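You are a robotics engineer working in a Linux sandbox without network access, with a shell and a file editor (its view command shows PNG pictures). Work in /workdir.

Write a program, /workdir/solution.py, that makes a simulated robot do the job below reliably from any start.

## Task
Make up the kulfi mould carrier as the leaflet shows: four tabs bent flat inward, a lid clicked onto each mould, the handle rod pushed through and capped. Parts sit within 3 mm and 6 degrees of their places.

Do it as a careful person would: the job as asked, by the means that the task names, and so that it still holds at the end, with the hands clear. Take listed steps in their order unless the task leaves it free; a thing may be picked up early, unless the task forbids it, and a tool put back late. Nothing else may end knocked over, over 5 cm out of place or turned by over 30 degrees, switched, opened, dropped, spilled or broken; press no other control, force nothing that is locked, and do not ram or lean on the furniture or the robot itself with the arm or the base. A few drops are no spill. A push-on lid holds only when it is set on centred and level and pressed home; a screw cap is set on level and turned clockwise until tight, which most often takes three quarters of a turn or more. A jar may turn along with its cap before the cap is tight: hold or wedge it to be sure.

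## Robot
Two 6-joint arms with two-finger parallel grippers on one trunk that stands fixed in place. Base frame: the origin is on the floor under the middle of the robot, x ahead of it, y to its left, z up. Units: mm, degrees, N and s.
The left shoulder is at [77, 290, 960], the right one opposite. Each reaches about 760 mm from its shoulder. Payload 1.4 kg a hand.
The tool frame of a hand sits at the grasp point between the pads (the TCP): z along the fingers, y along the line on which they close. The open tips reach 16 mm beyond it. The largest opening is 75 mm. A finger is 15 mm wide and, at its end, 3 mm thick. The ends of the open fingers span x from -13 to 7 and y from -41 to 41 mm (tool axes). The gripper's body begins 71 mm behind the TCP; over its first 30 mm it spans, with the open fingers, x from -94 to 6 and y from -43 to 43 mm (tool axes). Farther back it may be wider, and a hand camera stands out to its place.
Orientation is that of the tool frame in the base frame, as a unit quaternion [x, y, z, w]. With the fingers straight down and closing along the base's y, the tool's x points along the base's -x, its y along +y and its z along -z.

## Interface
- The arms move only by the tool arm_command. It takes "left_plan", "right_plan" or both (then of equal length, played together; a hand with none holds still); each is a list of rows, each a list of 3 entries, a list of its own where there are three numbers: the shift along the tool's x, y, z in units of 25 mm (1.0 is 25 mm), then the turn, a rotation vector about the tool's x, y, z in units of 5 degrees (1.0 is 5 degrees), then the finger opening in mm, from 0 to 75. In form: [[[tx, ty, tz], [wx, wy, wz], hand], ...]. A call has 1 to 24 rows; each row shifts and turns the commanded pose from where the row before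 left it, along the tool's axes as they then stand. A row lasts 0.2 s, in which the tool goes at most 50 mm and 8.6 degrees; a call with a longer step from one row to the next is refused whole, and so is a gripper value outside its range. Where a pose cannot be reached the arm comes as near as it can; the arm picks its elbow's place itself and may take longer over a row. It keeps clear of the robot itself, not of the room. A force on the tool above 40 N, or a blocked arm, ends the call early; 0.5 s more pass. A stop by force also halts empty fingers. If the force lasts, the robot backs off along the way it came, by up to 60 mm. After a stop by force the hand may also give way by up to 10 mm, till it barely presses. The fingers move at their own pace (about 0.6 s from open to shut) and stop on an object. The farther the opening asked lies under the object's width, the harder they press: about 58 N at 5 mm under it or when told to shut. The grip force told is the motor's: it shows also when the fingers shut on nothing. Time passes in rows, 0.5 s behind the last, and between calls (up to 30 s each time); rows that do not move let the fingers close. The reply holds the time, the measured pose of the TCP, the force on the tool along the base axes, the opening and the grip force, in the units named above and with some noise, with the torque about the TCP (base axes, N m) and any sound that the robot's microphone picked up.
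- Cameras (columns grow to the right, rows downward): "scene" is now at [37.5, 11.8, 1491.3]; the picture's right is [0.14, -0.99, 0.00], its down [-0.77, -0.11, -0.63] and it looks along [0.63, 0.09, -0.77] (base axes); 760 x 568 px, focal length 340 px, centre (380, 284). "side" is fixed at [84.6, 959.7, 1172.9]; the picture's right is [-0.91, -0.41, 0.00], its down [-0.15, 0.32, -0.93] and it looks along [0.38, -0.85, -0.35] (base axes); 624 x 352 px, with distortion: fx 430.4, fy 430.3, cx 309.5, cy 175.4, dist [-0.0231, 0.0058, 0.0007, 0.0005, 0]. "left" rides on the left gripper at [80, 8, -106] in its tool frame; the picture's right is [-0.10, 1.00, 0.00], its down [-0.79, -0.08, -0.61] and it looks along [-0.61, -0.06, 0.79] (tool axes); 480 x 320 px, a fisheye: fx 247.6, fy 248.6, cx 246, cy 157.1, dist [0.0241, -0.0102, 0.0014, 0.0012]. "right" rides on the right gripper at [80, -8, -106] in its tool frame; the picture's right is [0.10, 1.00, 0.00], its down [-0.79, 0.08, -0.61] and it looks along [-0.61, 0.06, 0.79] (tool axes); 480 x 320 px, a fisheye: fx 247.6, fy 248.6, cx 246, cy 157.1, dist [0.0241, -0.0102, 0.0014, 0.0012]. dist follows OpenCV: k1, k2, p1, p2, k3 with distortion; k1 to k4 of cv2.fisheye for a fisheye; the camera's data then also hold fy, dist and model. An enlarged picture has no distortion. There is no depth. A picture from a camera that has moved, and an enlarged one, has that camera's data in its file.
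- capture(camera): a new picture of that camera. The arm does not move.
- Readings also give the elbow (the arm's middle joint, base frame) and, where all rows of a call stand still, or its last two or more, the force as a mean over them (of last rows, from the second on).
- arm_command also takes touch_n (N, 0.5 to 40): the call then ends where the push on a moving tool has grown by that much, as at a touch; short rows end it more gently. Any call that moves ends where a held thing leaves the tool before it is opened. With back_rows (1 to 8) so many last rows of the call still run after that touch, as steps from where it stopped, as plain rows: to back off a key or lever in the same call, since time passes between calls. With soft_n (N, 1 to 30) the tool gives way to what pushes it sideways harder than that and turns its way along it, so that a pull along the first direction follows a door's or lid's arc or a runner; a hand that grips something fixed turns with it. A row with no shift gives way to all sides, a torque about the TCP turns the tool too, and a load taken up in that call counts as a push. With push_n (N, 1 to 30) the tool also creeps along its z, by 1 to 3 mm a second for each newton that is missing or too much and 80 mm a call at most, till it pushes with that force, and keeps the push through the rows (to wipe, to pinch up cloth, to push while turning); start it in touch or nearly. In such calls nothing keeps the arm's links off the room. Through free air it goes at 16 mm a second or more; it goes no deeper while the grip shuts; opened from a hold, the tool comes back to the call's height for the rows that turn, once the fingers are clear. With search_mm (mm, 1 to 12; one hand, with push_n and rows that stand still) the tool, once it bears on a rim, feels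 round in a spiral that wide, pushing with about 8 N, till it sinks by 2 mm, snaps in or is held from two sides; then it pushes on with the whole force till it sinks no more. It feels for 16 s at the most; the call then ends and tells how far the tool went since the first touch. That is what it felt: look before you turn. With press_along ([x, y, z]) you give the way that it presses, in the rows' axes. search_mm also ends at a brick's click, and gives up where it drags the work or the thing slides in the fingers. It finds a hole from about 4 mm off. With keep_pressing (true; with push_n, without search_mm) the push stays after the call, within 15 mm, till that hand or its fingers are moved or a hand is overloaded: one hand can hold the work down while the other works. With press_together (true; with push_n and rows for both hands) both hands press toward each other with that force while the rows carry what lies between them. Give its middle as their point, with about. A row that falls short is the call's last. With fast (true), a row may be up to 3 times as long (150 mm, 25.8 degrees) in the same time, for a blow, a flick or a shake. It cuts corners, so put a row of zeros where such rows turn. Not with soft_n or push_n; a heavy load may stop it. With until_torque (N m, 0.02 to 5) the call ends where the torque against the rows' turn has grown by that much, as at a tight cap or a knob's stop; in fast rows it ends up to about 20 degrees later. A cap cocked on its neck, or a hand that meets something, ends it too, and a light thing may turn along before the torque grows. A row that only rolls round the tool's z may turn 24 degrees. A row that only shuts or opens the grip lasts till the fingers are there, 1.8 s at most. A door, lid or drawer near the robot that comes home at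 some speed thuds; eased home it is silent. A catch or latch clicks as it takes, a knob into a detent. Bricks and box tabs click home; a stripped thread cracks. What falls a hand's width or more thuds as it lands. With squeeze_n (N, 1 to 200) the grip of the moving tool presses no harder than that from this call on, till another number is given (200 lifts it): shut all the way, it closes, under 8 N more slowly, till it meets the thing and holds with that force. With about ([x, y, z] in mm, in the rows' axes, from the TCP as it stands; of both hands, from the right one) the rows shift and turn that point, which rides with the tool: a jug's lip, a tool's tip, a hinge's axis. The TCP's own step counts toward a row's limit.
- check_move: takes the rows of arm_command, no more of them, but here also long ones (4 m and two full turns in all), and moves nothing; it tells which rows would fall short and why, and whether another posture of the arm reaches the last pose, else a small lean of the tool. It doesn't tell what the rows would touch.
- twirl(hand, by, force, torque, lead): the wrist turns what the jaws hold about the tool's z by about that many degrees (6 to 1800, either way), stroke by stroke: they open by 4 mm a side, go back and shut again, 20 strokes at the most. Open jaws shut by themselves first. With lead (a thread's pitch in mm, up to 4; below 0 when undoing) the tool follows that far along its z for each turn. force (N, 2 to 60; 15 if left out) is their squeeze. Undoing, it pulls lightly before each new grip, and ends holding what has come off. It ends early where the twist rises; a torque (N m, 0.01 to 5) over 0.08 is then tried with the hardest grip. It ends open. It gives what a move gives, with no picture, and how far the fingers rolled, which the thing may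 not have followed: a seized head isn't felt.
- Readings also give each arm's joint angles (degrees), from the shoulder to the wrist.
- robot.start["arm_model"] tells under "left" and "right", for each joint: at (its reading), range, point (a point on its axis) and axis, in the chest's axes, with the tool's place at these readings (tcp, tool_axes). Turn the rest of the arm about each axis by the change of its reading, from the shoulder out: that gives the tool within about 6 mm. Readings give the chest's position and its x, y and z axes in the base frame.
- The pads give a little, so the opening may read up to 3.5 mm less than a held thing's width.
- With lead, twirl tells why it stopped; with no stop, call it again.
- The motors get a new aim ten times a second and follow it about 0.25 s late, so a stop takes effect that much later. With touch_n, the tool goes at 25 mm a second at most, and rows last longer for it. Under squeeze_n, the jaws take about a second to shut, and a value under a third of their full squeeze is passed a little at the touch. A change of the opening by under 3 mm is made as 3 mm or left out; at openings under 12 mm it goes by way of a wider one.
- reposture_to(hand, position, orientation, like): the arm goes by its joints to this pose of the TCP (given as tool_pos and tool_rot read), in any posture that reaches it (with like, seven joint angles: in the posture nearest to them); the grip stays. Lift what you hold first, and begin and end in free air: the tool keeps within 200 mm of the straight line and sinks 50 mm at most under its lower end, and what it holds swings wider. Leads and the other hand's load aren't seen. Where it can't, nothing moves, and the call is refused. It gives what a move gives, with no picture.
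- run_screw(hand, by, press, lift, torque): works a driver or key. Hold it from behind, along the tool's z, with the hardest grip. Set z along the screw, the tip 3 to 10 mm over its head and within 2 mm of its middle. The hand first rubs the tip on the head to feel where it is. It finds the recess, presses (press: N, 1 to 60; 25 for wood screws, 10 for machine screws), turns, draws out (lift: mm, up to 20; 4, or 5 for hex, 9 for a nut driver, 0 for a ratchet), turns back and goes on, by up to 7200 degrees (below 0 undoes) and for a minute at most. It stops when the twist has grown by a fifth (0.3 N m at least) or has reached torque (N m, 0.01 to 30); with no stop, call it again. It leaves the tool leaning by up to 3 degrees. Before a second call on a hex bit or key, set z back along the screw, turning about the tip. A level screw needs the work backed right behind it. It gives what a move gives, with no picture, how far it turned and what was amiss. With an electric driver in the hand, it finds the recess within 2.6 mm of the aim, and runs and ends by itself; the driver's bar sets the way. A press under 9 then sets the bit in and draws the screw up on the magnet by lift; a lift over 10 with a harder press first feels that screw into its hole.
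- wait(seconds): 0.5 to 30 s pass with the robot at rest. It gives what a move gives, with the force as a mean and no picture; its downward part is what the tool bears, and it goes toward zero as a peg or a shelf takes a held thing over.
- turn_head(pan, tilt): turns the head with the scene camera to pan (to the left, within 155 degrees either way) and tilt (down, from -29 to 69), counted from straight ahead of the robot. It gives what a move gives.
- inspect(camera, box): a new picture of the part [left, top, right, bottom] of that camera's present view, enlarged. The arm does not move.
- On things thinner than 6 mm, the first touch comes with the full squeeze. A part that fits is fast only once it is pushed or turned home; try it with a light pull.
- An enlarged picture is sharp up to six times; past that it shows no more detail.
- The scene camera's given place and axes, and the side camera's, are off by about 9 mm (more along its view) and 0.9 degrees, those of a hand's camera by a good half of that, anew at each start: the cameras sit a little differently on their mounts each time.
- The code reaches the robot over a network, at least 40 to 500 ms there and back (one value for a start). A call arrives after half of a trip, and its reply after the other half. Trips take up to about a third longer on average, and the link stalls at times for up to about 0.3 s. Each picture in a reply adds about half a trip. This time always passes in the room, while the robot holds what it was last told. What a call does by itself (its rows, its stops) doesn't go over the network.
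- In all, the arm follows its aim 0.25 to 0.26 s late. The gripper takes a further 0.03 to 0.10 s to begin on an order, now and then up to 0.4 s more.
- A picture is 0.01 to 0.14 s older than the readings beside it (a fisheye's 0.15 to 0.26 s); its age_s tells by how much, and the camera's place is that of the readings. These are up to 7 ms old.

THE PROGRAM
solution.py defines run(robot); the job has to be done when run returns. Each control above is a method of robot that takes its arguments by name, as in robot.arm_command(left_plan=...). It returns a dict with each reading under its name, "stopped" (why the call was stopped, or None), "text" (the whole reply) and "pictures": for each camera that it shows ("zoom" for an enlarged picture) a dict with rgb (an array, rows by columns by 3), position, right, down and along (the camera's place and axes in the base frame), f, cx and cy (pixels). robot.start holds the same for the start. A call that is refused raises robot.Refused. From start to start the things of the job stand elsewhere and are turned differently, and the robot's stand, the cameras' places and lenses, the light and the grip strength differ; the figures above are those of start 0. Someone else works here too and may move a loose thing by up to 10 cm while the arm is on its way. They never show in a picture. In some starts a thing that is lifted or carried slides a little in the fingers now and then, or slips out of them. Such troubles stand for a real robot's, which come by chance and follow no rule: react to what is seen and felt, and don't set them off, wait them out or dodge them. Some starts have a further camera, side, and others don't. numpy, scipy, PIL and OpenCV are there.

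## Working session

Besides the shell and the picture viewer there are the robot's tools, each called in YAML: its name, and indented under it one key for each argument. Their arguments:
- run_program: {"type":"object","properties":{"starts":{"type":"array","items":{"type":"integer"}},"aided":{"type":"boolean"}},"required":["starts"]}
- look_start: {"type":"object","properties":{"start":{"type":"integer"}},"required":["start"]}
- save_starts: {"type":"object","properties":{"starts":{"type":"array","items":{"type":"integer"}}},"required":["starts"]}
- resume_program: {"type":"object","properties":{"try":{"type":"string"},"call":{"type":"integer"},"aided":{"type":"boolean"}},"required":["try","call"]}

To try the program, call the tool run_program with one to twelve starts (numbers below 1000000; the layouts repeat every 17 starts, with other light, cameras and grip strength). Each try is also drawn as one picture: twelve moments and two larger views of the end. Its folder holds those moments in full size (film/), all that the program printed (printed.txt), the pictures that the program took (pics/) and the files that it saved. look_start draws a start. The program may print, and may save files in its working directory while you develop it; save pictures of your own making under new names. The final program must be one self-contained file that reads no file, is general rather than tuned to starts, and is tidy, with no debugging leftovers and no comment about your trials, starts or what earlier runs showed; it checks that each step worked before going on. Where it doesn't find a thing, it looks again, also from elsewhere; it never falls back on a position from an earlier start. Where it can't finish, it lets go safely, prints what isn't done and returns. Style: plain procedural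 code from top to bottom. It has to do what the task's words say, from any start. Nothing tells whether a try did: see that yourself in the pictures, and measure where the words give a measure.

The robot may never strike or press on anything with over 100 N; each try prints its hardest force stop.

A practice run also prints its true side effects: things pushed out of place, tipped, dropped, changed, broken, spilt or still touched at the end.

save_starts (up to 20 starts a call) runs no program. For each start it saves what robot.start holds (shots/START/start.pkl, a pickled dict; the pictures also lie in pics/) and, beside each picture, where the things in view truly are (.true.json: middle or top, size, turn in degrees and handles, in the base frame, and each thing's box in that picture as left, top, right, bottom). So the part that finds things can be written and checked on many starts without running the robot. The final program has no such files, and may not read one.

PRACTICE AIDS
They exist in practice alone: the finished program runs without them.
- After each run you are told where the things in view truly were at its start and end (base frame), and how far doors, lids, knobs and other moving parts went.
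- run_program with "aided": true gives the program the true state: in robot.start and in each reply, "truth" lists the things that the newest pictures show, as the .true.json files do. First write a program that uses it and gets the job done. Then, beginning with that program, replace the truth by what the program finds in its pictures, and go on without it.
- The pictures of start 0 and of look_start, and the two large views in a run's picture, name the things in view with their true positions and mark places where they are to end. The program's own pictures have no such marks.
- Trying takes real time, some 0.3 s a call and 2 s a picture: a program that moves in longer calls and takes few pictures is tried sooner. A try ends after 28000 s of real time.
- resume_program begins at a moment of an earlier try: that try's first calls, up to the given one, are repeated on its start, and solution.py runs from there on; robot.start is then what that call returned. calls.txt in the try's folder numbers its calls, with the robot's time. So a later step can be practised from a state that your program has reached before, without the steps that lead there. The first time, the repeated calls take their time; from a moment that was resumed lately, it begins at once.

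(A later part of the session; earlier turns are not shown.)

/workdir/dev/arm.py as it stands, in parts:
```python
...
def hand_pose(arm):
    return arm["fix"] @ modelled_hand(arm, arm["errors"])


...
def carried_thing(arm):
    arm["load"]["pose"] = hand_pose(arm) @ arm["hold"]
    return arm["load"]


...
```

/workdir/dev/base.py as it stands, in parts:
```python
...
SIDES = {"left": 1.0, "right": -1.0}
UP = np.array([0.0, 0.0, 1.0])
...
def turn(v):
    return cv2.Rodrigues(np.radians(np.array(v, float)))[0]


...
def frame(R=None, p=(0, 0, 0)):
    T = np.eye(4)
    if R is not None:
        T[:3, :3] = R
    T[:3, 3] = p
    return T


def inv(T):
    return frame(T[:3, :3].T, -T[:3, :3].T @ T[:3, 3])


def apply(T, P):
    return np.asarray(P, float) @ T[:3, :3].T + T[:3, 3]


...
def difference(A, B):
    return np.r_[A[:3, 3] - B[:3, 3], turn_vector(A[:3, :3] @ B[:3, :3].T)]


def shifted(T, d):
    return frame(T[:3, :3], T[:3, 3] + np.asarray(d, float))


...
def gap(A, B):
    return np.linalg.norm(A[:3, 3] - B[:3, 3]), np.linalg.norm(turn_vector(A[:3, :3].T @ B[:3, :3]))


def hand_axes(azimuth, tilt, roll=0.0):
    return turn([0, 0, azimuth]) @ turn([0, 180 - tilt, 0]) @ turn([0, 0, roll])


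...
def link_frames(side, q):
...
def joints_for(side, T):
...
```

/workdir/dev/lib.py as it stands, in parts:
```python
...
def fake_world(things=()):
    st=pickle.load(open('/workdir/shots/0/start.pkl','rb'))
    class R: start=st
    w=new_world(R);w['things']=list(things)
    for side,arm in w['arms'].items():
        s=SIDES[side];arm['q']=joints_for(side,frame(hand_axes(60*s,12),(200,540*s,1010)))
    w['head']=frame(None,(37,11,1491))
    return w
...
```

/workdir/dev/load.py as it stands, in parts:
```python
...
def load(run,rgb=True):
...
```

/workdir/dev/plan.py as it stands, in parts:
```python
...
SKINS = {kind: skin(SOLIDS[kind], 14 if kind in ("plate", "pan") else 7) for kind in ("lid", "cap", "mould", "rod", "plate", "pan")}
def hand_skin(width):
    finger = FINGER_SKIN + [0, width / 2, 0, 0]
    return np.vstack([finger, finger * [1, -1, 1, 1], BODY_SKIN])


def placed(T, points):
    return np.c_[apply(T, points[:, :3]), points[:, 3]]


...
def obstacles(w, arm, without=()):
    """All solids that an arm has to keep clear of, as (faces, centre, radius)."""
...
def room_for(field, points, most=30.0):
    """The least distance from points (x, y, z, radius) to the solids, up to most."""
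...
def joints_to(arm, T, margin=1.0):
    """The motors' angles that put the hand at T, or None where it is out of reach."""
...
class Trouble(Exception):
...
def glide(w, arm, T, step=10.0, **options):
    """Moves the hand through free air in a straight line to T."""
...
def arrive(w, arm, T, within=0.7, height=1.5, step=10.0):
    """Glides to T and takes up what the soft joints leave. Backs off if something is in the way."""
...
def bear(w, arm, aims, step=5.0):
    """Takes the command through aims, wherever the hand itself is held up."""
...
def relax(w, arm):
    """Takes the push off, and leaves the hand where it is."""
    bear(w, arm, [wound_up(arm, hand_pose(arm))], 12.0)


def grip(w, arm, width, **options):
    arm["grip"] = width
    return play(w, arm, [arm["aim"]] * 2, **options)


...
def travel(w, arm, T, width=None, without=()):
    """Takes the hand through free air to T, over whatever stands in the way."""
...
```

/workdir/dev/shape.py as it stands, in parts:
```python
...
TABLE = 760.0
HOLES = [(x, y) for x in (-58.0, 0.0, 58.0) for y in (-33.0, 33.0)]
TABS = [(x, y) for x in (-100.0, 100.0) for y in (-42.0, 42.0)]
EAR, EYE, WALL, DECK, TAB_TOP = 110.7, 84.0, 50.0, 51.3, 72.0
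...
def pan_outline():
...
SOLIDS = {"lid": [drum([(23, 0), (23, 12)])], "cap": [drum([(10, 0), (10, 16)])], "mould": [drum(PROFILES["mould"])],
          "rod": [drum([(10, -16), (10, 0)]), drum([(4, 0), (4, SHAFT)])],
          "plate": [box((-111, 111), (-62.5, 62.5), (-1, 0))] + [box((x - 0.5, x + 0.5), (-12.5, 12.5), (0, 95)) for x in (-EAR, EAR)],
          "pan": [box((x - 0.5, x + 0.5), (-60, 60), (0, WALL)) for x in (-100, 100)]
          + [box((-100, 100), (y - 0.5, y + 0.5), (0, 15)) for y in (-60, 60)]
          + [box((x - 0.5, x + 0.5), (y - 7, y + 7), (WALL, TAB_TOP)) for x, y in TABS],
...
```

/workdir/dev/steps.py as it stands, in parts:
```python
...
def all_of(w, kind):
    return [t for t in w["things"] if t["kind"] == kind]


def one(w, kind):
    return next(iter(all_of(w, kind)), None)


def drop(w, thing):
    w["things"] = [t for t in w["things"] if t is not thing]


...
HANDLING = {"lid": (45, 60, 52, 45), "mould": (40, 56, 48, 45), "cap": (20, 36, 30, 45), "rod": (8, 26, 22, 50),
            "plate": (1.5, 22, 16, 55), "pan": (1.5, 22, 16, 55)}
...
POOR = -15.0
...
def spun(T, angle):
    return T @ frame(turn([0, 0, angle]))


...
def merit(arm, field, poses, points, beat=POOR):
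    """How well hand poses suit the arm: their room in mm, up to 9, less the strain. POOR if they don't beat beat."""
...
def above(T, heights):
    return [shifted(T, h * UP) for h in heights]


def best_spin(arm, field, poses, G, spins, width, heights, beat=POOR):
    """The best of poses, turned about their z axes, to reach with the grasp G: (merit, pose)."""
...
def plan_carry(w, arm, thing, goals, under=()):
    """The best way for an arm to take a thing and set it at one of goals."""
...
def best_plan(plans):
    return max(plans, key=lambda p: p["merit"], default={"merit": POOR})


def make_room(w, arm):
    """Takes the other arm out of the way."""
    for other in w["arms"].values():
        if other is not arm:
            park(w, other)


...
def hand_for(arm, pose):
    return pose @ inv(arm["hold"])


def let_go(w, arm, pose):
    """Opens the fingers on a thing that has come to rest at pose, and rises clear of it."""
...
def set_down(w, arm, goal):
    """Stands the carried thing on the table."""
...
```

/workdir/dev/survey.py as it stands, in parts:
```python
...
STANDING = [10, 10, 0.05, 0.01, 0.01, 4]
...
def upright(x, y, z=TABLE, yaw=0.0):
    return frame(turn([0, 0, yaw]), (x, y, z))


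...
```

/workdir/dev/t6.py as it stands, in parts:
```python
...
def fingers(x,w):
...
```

```bash
cd /workdir/dev; cat > job.py <<'EOF'


# ---------------------------------------------------------------- making room to work

def loose(w, *kinds):
    return [t for t in w["things"] if t["kind"] in kinds and "seat" not in t]


def solids_of(things):
    return [(p["faces"] @ inv(t["pose"]), apply(t["pose"], p["centre"]), p["radius"])
            for t in things for p in t.get("solids") or SOLIDS[t["kind"]]]


def distance_to(things, kind, pose, most):
    return room_for(solids_of(things), placed(pose, SKINS[kind]), most)


def finished_carrier(spot):
    parts = [("pan", (0, 0, 0)), ("plate", (0, 0, DECK))] + [(kind, (x, y, z)) for x, y in HOLES for kind, z in (("mould", 1), ("lid", 80))]
    return [{"kind": kind, "pose": spot @ frame(None, p)} for kind, p in parts]


def reach_of(arm, pose):
    return np.linalg.norm(pose[:2, 3] - [60, 300 * SIDES[arm["side"]]])


def free_places(w, thing):
    """Places on the table where a thing can wait, the handiest first."""
    others = [t for t in w["things"] if t is not thing]
    clear, carrier = solids_of(others), solids_of(finished_carrier(w["spot"]))
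    places = []
    for x in np.arange(max(w["front"], 335), 560, 20):
        for y in range(-400, 500, 20):
            P = upright(x, y)
            body = placed(P, SKINS[thing["kind"]][::3])
            behind = x > w["spot"][0, 3] and abs(y - w["spot"][1, 3]) < 230
            room = min(room_for(clear, body, 45), room_for(carrier, body, 70) - 25)
            if room > 20 and not behind:
                cost = (45 - room) / 10 + max(0, min(reach_of(arm, P) for arm in w["arms"].values()) - 400) / 25
                places.append((cost + gap(P, thing["pose"])[0] / 300, P))
    return [P for _, P in sorted(places, key=lambda p: p[0])]


def plan_aside(w, thing, suits=None):
    """A plan to set a thing at a free place, one that suits if that is given."""
    arms = [arm for arm in w["arms"].values() if plan_carry(w, arm, thing, [])["merit"] > POOR]
    places = [P for P in (free_places(w, thing) if arms else []) if any(reach_of(arm, P) < 600 for arm in arms)]
    plans = []
    for P in places:
        if len(plans) < 4 and (suits is None or suits(P)):
            plan = best_plan(plan_carry(w, arm, thing, [P]) for arm in arms)
            plans += [dict(plan, merit=plan["merit"] - len(plans))] if plan["merit"] > POOR else []
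    return best_plan(plans)


def carry_aside(w, plan, what):
    if plan["merit"] <= POOR:
        raise Trouble("no way to move %s" % what)
    take(w, plan)
    set_down(w, plan["arm"], plan["goal"])


def choose_spot(w):
    """Where to build: within both arms' reach, with the pan along y and few things in the way."""
    fixed = [t for t in w["things"] if t["kind"] in ("block", "cradle", "rod", "stand", "plate")]
    best = (np.inf, None)
    for x in range(400, 451, 10):
        for y in range(60, 201, 10):
            spot = upright(x, y, TABLE, 90)
            room = min(distance_to(fixed, "pan", spot, 40), distance_to(fixed, "plate", shifted(spot, DECK * UP), 40))
            cost = len(crowding(w, spot)) + max(0, 25 - room) / 2 + max(0, np.hypot(x - 18, 400 - y) - 500) / 8
            cost += max(0, np.hypot(x - 27, y + 358) - 620) / 20 + max(0, w["front"] + 45 - x) / 8
            best = min(best, (cost, spot), key=lambda b: b[0])
    return best[1]


def crowding(w, spot):
    found = []
    for t in loose(w, "lid", "cap", "mould"):
        outside = np.abs(apply(inv(spot), t["pose"][:3, 3]))[:2] - [111, 62]
        if np.linalg.norm(np.maximum(outside, 0)) < {"lid": 38, "cap": 30, "mould": 55}[t["kind"]]:
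            found.append(t)
    return found


def shut_in(w, spot):
    """The things that the finished carrier would make hard to take."""
    fixed = [t for t in w["things"] if t["kind"] in ("block", "cradle", "rod", "stand", "leaflet", "beam")]
    found = []
    for t in loose(w, "lid", "cap", "mould"):
        if gap(t["pose"], spot)[0] < 300:
            free, hemmed = [best_plan(plan_carry(dict(w, things=fixed + more), arm, t, []) for arm in w["arms"].values())["merit"]
                            for more in ([], finished_carrier(spot))]
            found += [t] if hemmed < min(free - 4, 0) else []
    return found


def place_pan(w):
    w.setdefault("spot", choose_spot(w))
    while True:
        crowd = crowding(w, w["spot"]) or shut_in(w, w["spot"])
        if not crowd:
            break
        carry_aside(w, best_plan(plan_aside(w, t) for t in crowd), "what stands where the pan has to go")
    pan = one(w, "pan")
    if all(np.any(np.array(gap(spun(pan["pose"], a), w["spot"])) > [12, 4]) for a in (0, 180)):
        carry_aside(w, plan_carry(w, w["arms"]["left"], pan, [w["spot"]]), "the pan")


# ---------------------------------------------------------------- the plate

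ON_TABLE = [3, 3, 0.2, 0.05, 0.05, 1.5]


def attach(w, thing, seat):
    """Makes a thing part of the carrier, at seat in the plate's frame."""
    thing["seat"] = seat
    drop(w, thing)
    w["things"].append(thing)
    follow_plate(w)


def follow_plate(w):
    for thing in w["things"]:
        if "seat" in thing:
            thing["pose"] = one(w, "plate")["pose"] @ thing["seat"]


def look_at_carrier(w, arm):
    plate = one(w, "plate")
    view = look(w, arm, [(plate, ON_TABLE)])
    follow_plate(w)
    if plate["match"] < 0.5 and plate["seen"] > 20:
        raise Trouble("the carrier is not where it was")
    return view


def join_plate(w):
    pan, plate = one(w, "pan"), one(w, "plate")
    p, R = plate["pose"][:3, 3], plate["pose"][:3, :3]
    p = p + (p - w["head"][:3, 3]) * (TABLE + DECK - p[2]) / (p[2] - w["head"][2, 3])
    plate["pose"] = upright(*p, np.degrees(np.arctan2(R[1, 0], R[0, 0])))
    pan["outline"], pan["solids"] = pan_outline(), SOLIDS["pan"][:4]
    attach(w, pan, frame(None, (0, 0, -DECK)))
    for x, y in TABS:
        attach(w, {"kind": "tab", "bend": 0}, upright(x, y, -1, 0 if x < 0 else 180))


def height_over(arm, T):
    return hand_pose(arm)[2, 3] - T[2, 3]


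def feel_for_slots(w, arm, T, along):
    """Lowers the plate onto the tabs and rubs it to and fro till they come through its slots."""
    top = shifted(T, 17 * UP)
    bear(w, arm, [wound_up(arm, top)], 3)
    for side in (0, 4, -4, 8, -8):
        if height_over(arm, T) > 15:
            bear(w, arm, [wound_up(arm, shifted(top, side * along), -3 * UP)], 2)
            log("sweep", side, difference(hand_pose(arm), T))
    return height_over(arm, T) <= 15


def fit_plate(w):
    arm, pan, plate = w["arms"]["left"], one(w, "pan"), one(w, "plate")
    plan = plan_carry(w, arm, plate, [shifted(pan["pose"], DECK * UP)], [pan])
    if plan["merit"] <= POOR:
        raise Trouble("no way to take the plate")
    if gap(plan["goal"], pan["pose"])[1] > 90:
        pan["pose"] = spun(pan["pose"], 180)
    take(w, plan)
    head_look(w, [(pan, STANDING)])
    if pan["match"] < 0.6:
        raise Trouble("the pan is not where it was")
    travel(w, arm, shifted(hand_for(arm, pan["pose"]), (DECK + 42) * UP))
    look(w, arm)
    for _ in range(4):
        arrive(w, arm, shifted(hand_for(arm, pan["pose"]), (DECK + 30) * UP), 2.0, 3.0)
        head_look(w, [(plate, [4, 4, 0.7, 2, 2, 3]), (pan, [0.5, 0.5, 0.05, 0.01, 0.01, 0.3])])
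        if min(plate["match"], pan["match"]) < 0.55:
            raise Trouble("the plate is not over the pan")
        arm["hold"] = inv(hand_pose(arm)) @ plate["pose"]
        T = shifted(hand_for(arm, pan["pose"]), DECK * UP)
        arrive(w, arm, shifted(T, 26 * UP), 0.5, 2.0)
        if feel_for_slots(w, arm, T, pan["pose"][:3, 0]):
            break
        bear(w, arm, [wound_up(arm, shifted(T, 33 * UP))], 6)
    else:
        raise Trouble("the plate does not go over the tabs")
    bear(w, arm, [wound_up(arm, T), wound_up(arm, T, -4 * UP)], 4)
    log("home", difference(hand_pose(arm), T))
    let_go(w, arm, shifted(pan["pose"], DECK * UP))
    head_look(w, [(plate, [3, 3, 5, 2, 2, 2]), (pan, ON_TABLE)])
    miss = difference(plate["pose"], shifted(pan["pose"], DECK * UP))
    if plate["match"] < 0.6 or np.linalg.norm(miss[:3]) > 5 or np.linalg.norm(miss[3:]) > 2:
        raise Trouble("the plate does not lie flat on the pan")
    join_plate(w)


# ---------------------------------------------------------------- the tabs

def set_bend(w, tab, angle):
    tab["seat"], tab["bend"] = tab["seat"] @ frame(turn([0, angle - tab["bend"], 0])), angle
    follow_plate(w)


def bent(tab, angle):
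    """The tab's frame if it were bent by angle; at 0, x points inward along the plate."""
    return tab["pose"] @ frame(turn([0, angle - tab["bend"], 0]))


def fingertips_at(R, point):
    """A hand whose lowest finger corner is at the height of point, with the finger ends around it."""
    return frame(R, np.array(point) - R @ [6 * min(1.0, 2 * abs(R[2, 0])), 0, 16])


def tab_approach(tab, G, lean):
    """The open hand around an upright tab, leaning inward by lean."""
    return shifted(bent(tab, lean) @ G, -14.6 * np.tan(np.radians(lean - tab["bend"])) * bent(tab, 0)[:3, 0])


def plan_twist(w, arm, tab):
    field, outward = obstacles(w, arm, [tab]), np.sign(tab["seat"][1, 3] * tab["seat"][1, 1])
    best = {"merit": POOR}
    for lean, twist, cost in ((0, 50, 0), (12, 50, 0.5), (25, 50, 1.5), (0, 38, 3)):
        for azimuth, tilt in [(a, t) for a in (-90, 90) for t in (0, 5, 10, 15, 35, 40, 45, 50)]:
            G = fingertips_at(hand_axes(azimuth, tilt), (0, 2 * outward, 9))
            points, beat = hand_skin(16), best["merit"] + cost
            points = points[points[:, 2] < -10]
            poses = above(tab_approach(tab, G, lean + tab["bend"]), (0, 20, 45))
            score = merit(arm, field, poses, points, beat)
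            if score > POOR:
                poses = [bent(tab, a) @ G for a in (25, twist)] + [bent(tab, twist) @ shifted(G, 18 * UP)]
                score = min(score, merit(arm, field, poses, points * [1, 0.85, 1, 1], beat) + 2)
            if score - cost > best["merit"] and score > POOR + 2:
                best = {"merit": score - cost, "arm": arm, "grasp": G, "lean": lean + tab["bend"], "twist": twist}
    return best


def twist_tab(w, tab):
    """Grips a tab by its faces and turns it over, as far as the plate leaves room for the fingers."""
    plan = best_plan(plan_twist(w, arm, tab) for arm in w["arms"].values())
    if plan["merit"] <= POOR:
        raise Trouble("no way to grip a tab")
    arm, G = plan["arm"], plan["grasp"]
    log("twist", arm["side"], "%.1f" % plan["merit"], plan["lean"], plan["twist"], G[:3, 2])
    make_room(w, arm)
    travel(w, arm, shifted(tab_approach(tab, G, plan["lean"]), 45 * UP), 16)
    look_at_carrier(w, arm)
    T = tab_approach(tab, G, plan["lean"])
    arrive(w, arm, shifted(T, 20 * UP), 1.5, 4.0)
    arrive(w, arm, T, 1.0, 1.0, 6.0)
    grip(w, arm, 0)
    bear(w, arm, [wound_up(arm, bent(tab, a) @ G, -1.5 * UP) for a in np.linspace(plan["lean"], plan["twist"], 10)], 13)
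    log("twisted", difference(hand_pose(arm), bent(tab, plan["twist"]) @ G), arm["force"])
    set_bend(w, tab, plan["twist"])
    relax(w, arm)
    grip(w, arm, 8)
    bear(w, arm, [wound_up(arm, tab["pose"] @ shifted(G, 18 * UP))])


def plan_poke(w, arm, point, without, tilts):
    """The best way to bring the shut fingertips down on point."""
    field, best = obstacles(w, arm, without), {"merit": POOR}
    for tilt in tilts:
        G = fingertips_at(hand_axes(0, tilt), (0, 0, 0))
        score, pose = best_spin(arm, field, [frame(None, point)], G, range(0, 360, 15), 0, (8, 20, 45), best["merit"] + tilt / 10)
        if score - tilt / 10 > best["merit"]:
            best = {"merit": score - tilt / 10, "arm": arm, "pose": pose @ G}
    return best


def flatten_tab(w, tab):
    plan = best_plan(plan_poke(w, arm, apply(bent(tab, 0), (14, 0, 3)), [tab], (0, 10, 20, 30, 40)) for arm in w["arms"].values())
    if plan["merit"] <= POOR:
        raise Trouble("no way to press a tab")
    arm, G = plan["arm"], inv(tab["pose"]) @ plan["pose"]
    log("poke", arm["side"], "%.1f" % plan["merit"], plan["pose"][:3, 2], plan["pose"][:3, 0])
    make_room(w, arm)
    travel(w, arm, shifted(plan["pose"], 45 * UP), 0)
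    look_at_carrier(w, arm)
    T = tab["pose"] @ G
    arrive(w, arm, shifted(T, 18 * UP), 1.0, 2.0)
    flat = shifted(T, 3 * bent(tab, 0)[:3, 0])
    bear(w, arm, [wound_up(arm, shifted(T, 6 * UP))], 4)
    for f in (4, 8, 12, 18):
        bear(w, arm, [wound_up(arm, flat, -f * UP, apply(flat, (3, 0, 16)))], 6)
        log("press", f, difference(hand_pose(arm), flat), arm["force"], w["heard"])
    relax(w, arm)
    set_bend(w, tab, 90)
    glide(w, arm, shifted(T, 45 * UP))


def bend_tabs(w):
    for tab in all_of(w, "tab"):
        if tab["bend"] < 35:
            twist_tab(w, tab)
        if tab["bend"] < 90:
            flatten_tab(w, tab)


# ---------------------------------------------------------------- moulds and lids

def next_carry(w, kind, seats):
    """The best plan to bring a loose thing of a kind to one of seats, the farthest from the right arm first."""
    plate, right = one(w, "plate"), w["arms"]["right"]
    seats = sorted(seats, key=lambda s: -reach_of(right, plate["pose"] @ s[0]))
    for seat, under in seats[:1]:
        goal = plate["pose"] @ seat
        while True:
            plan = best_plan(plan_carry(w, arm, t, [goal], under) for t in loose(w, kind) for arm in w["arms"].values())
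            if plan["merit"] > -4:
                return plan, seat, under

            def suits(P):
                trial = {"kind": kind, "pose": P}
                return any(plan_carry(w, arm, trial, [goal], under)["merit"] > max(plan["merit"] + 2, -4) for arm in w["arms"].values() if reach_of(arm, P) < 600)

            aside = best_plan(plan_aside(w, t, suits) for t in loose(w, kind)[:3])
            if aside["merit"] <= POOR < plan["merit"]:
                return plan, seat, under
            carry_aside(w, aside, "a %s to the carrier" % kind)


def set_mould(w, plan, seat):
    arm, mould, plate = plan["arm"], plan["thing"], one(w, "plate")
    seat = inv(plate["pose"]) @ plan["goal"]
    take(w, plan)
    travel(w, arm, shifted(hand_for(arm, plate["pose"] @ seat), 64 * UP))
    look_at_carrier(w, arm)
    T = hand_for(arm, plate["pose"] @ seat)
    arrive(w, arm, shifted(T, 58 * UP), 1.5, 4.0)
    arrive(w, arm, shifted(T, 20 * UP), 1.0, 4.0)
    bear(w, arm, [wound_up(arm, shifted(T, -4 * UP))], 6)
    log("mould down", difference(hand_pose(arm), T))
    if height_over(arm, T) > 6:
        raise Trouble("a mould does not go into its hole")
    let_go(w, arm, plate["pose"] @ seat)
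    attach(w, mould, seat)


def set_moulds(w):
    while True:
        taken = [t["seat"][:2, 3] for t in all_of(w, "mould") if "seat" in t]
        seats = [(frame(None, (*h, 1 - DECK)), []) for h in HOLES if all(np.linalg.norm(p - h) > 20 for p in taken)]
        if not seats:
            return
        plan, seat, _ = next_carry(w, "mould", seats)
        set_mould(w, plan, seat)


def press_lids(w):
    while True:
        seats = [(t["seat"] @ frame(None, (0, 0, 79)), [t]) for t in all_of(w, "mould") if "lid" not in t]
        if not seats:
            return
        plan, seat, under = next_carry(w, "lid", seats)
        press_lid(w, plan, under[0])


def press_lid(w, plan, mould):
    arm, lid, plate = plan["arm"], plan["thing"], one(w, "plate")
    seat = inv(plate["pose"]) @ plan["goal"]
    take(w, plan)
    travel(w, arm, shifted(hand_for(arm, plate["pose"] @ seat), 40 * UP))
    look_at_carrier(w, arm)
    T = hand_for(arm, plate["pose"] @ seat)
    arrive(w, arm, shifted(T, 12 * UP), 0.5, 2.0)
    let_go(w, arm, plate["pose"] @ seat)
    attach(w, lid, seat)
    mould["lid"] = lid
EOF
cat > dry.py <<'EOF'
from lib import *
import lib,copy
from layouts import layout
W=pickle.load(open('world.pkl','rb'))
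def world_for(k):
    if k in W: things=[{'kind':t['kind'],'pose':t['pose']} for t in W[k][1]]
    else:
        things=[]
        if k==0: things=[{'kind':t['kind'],'pose':t['pose']} for t in pickle.load(open(glob.glob('/workdir/runs/006_start0/ck_cal*')[0],'rb'))['things']]
        else: return None
    for kind, under in (("plate", "stand"), ("rod", "cradle")):
        for t in [t for t in things if t["kind"] == kind]:
            along = t["pose"][:3, 0 if kind == "plate" else 2]
            things.append({"kind": under, "pose": upright(*t["pose"][:2, 3], TABLE, np.degrees(np.arctan2(along[1], along[0])))})
    w=fake_world(things);w["front"] = min(t["pose"][0, 3] for t in things if t["kind"] in ("lid", "cap", "mould", "rod"))
    for arm in w['arms'].values():
        arm['errors'][:]=0;arm['aim']=arm['read']=link_frames(arm['side'],arm['q'])[-1]
    return w
out=[]
def play(w,arm,poses,**o):
    arm['aim']=arm['read']=poses[-1];q=joints_for(arm['side'],poses[-1])
    if q is not None: arm['q']=q
    arm['width']=max(arm['grip'],w.get('size',0)-1 if arm['grip']==0 else 0)
    return {'stopped':None}
def wound_up(arm,T,force=None,point=None):
    if joints_to(arm,T,-1.5) is None: raise Trouble('reach')
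    return T
def look(w,arm,focus=()):
    for t,_ in focus:
        t['match'],t['seen']=1,100
        w['size']=HANDLING[t['kind']][0]
def head_look(w,focus,*a,**k):
    for arm in w['arms'].values():
        if arm['load']: carried_thing(arm)
    for t,_ in focus: t['match'],t['seen']=1,100
_take=take
def take(w,plan):
    z=(plan['pose']@plan['grasp'])[2,2]
    g=plan['goal'];out.append('%s%s%.0f/%.0f%s'%(plan['arm']['side'][0].upper(),plan['thing']['kind'][:3],np.degrees(np.arccos(-z)),plan['merit'],'>(%d,%d)'%tuple(g[:2,3]) if g is not None and abs(g[2,3]-TABLE)<0.1 else ''))
    _take(w,plan)
def log(*a):
    if a[0] in('twist','poke'): out.append('%s%s%s'%(a[1][0].upper(),a[0][0],a[2])+('l%d' %a[3] if a[0]=='twist' and a[3] else '')+('short' if a[0]=='twist' and a[4]<45 else ''))
    if a[0] in ('rod','cap'): out.append(' '.join(str(x) for x in a))
def feel_for_slots(*a): return True
for n in 'play wound_up look head_look take log feel_for_slots'.split(): setattr(lib,n,globals()[n])
if __name__=='__main__':
    for k in [int(a) for a in sys.argv[1:]] or [0]+list(W):
        w=world_for(k);out.clear();t0=time.time()
        try:
            for step in (place_pan,fit_plate,bend_tabs,set_moulds,press_lids):
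                step(w);out.append('|')
        except Trouble as e: out.append('TROUBLE '+str(e))
        print(k,'%.0fs'%(time.time()-t0),*out,flush=True)
EOF
(python dry.py 0 1 2 3 4 5 6 > d1.txt 2>&1 &) ; python dry.py 9 10 13 14 15 16 > d2.txt 2>&1; sleep 20; cat d1.txt d2.txt
```

```text
Traceback (most recent call last):
  File "/workdir/dev/dry.py", line 51, in <module>
    step(w);out.append('|')
    ~~~~^^^
  File "/workdir/dev/job.py", line 297, in bend_tabs
    twist_tab(w, tab)
    ~~~~~~~~~^^^^^^^^
  File "/workdir/dev/job.py", line 255, in twist_tab
    log("twisted", difference(hand_pose(arm), bent(tab, plan["twist"]) @ G), arm["force"])
                                                                             ~~~^^^^^^^^^
KeyError: 'force'
Traceback (most recent call last):
  File "/workdir/dev/dry.py", line 51, in <module>
    step(w);out.append('|')
    ~~~~^^^
  File "/workdir/dev/job.py", line 297, in bend_tabs
    twist_tab(w, tab)
    ~~~~~~~~~^^^^^^^^
  File "/workdir/dev/job.py", line 255, in twist_tab
    log("twisted", difference(hand_pose(arm), bent(tab, plan["twist"]) @ G), arm["force"])
                                                                             ~~~^^^^^^^^^
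KeyError: 'force'
```

```bash
cd /workdir; ls; ls dev; wc -l dev/*.py
```

```text
dev
pics
runs
shots
solution.py
start0
a.png
arm.py
armerr.pkl
b.png
ba.py
base.py
base_old.py
build.sh
c.png
d1.txt
d2.txt
devrun.py
dims.pkl
dry.py
e_k.py
e_settle.py
exp.py
exp2.py
exp3.py
exp4.py
fit0.py
job.py
kin0.py
last.py
layouts.py
lib.py
load.py
logw.py
mont.py
plan.py
see.py
shape.py
steps.py
steps_log.py
survey.py
t1.py
t10.py
t11.py
t12.py
t13.py
t14.py
t15.py
t16.py
t17.py
t18.py
t19.py
t2.py
t20.py
t3.py
t4.py
t5.py
t6.py
t7.py
t8.py
t9.py
t9b.py
truecam.pkl
v1.py
world.pkl
   147 dev/arm.py
    93 dev/ba.py
   141 dev/base.py
   126 dev/base_old.py
    74 dev/devrun.py
    53 dev/dry.py
    28 dev/e_k.py
    18 dev/e_settle.py
    20 dev/exp.py
    47 dev/exp2.py
    34 dev/exp3.py
    34 dev/exp4.py
    85 dev/fit0.py
   371 dev/job.py
    22 dev/kin0.py
     8 dev/last.py
    28 dev/layouts.py
    42 dev/lib.py
    42 dev/load.py
    22 dev/logw.py
    15 dev/mont.py
   264 dev/plan.py
   184 dev/see.py
   161 dev/shape.py
   260 dev/steps.py
    12 dev/steps_log.py
    81 dev/survey.py
    24 dev/t1.py
    17 dev/t10.py
    11 dev/t11.py
    30 dev/t12.py
    15 dev/t13.py
    16 dev/t14.py
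    12 dev/t15.py
    14 dev/t16.py
    19 dev/t17.py
    15 dev/t18.py
    17 dev/t19.py
    20 dev/t2.py
     7 dev/t20.py
    37 dev/t3.py
    33 dev/t4.py
    20 dev/t5.py
    54 dev/t6.py
    11 dev/t7.py
    24 dev/t8.py
    33 dev/t9.py
    30 dev/t9b.py
     8 dev/v1.py
  2879 total
```

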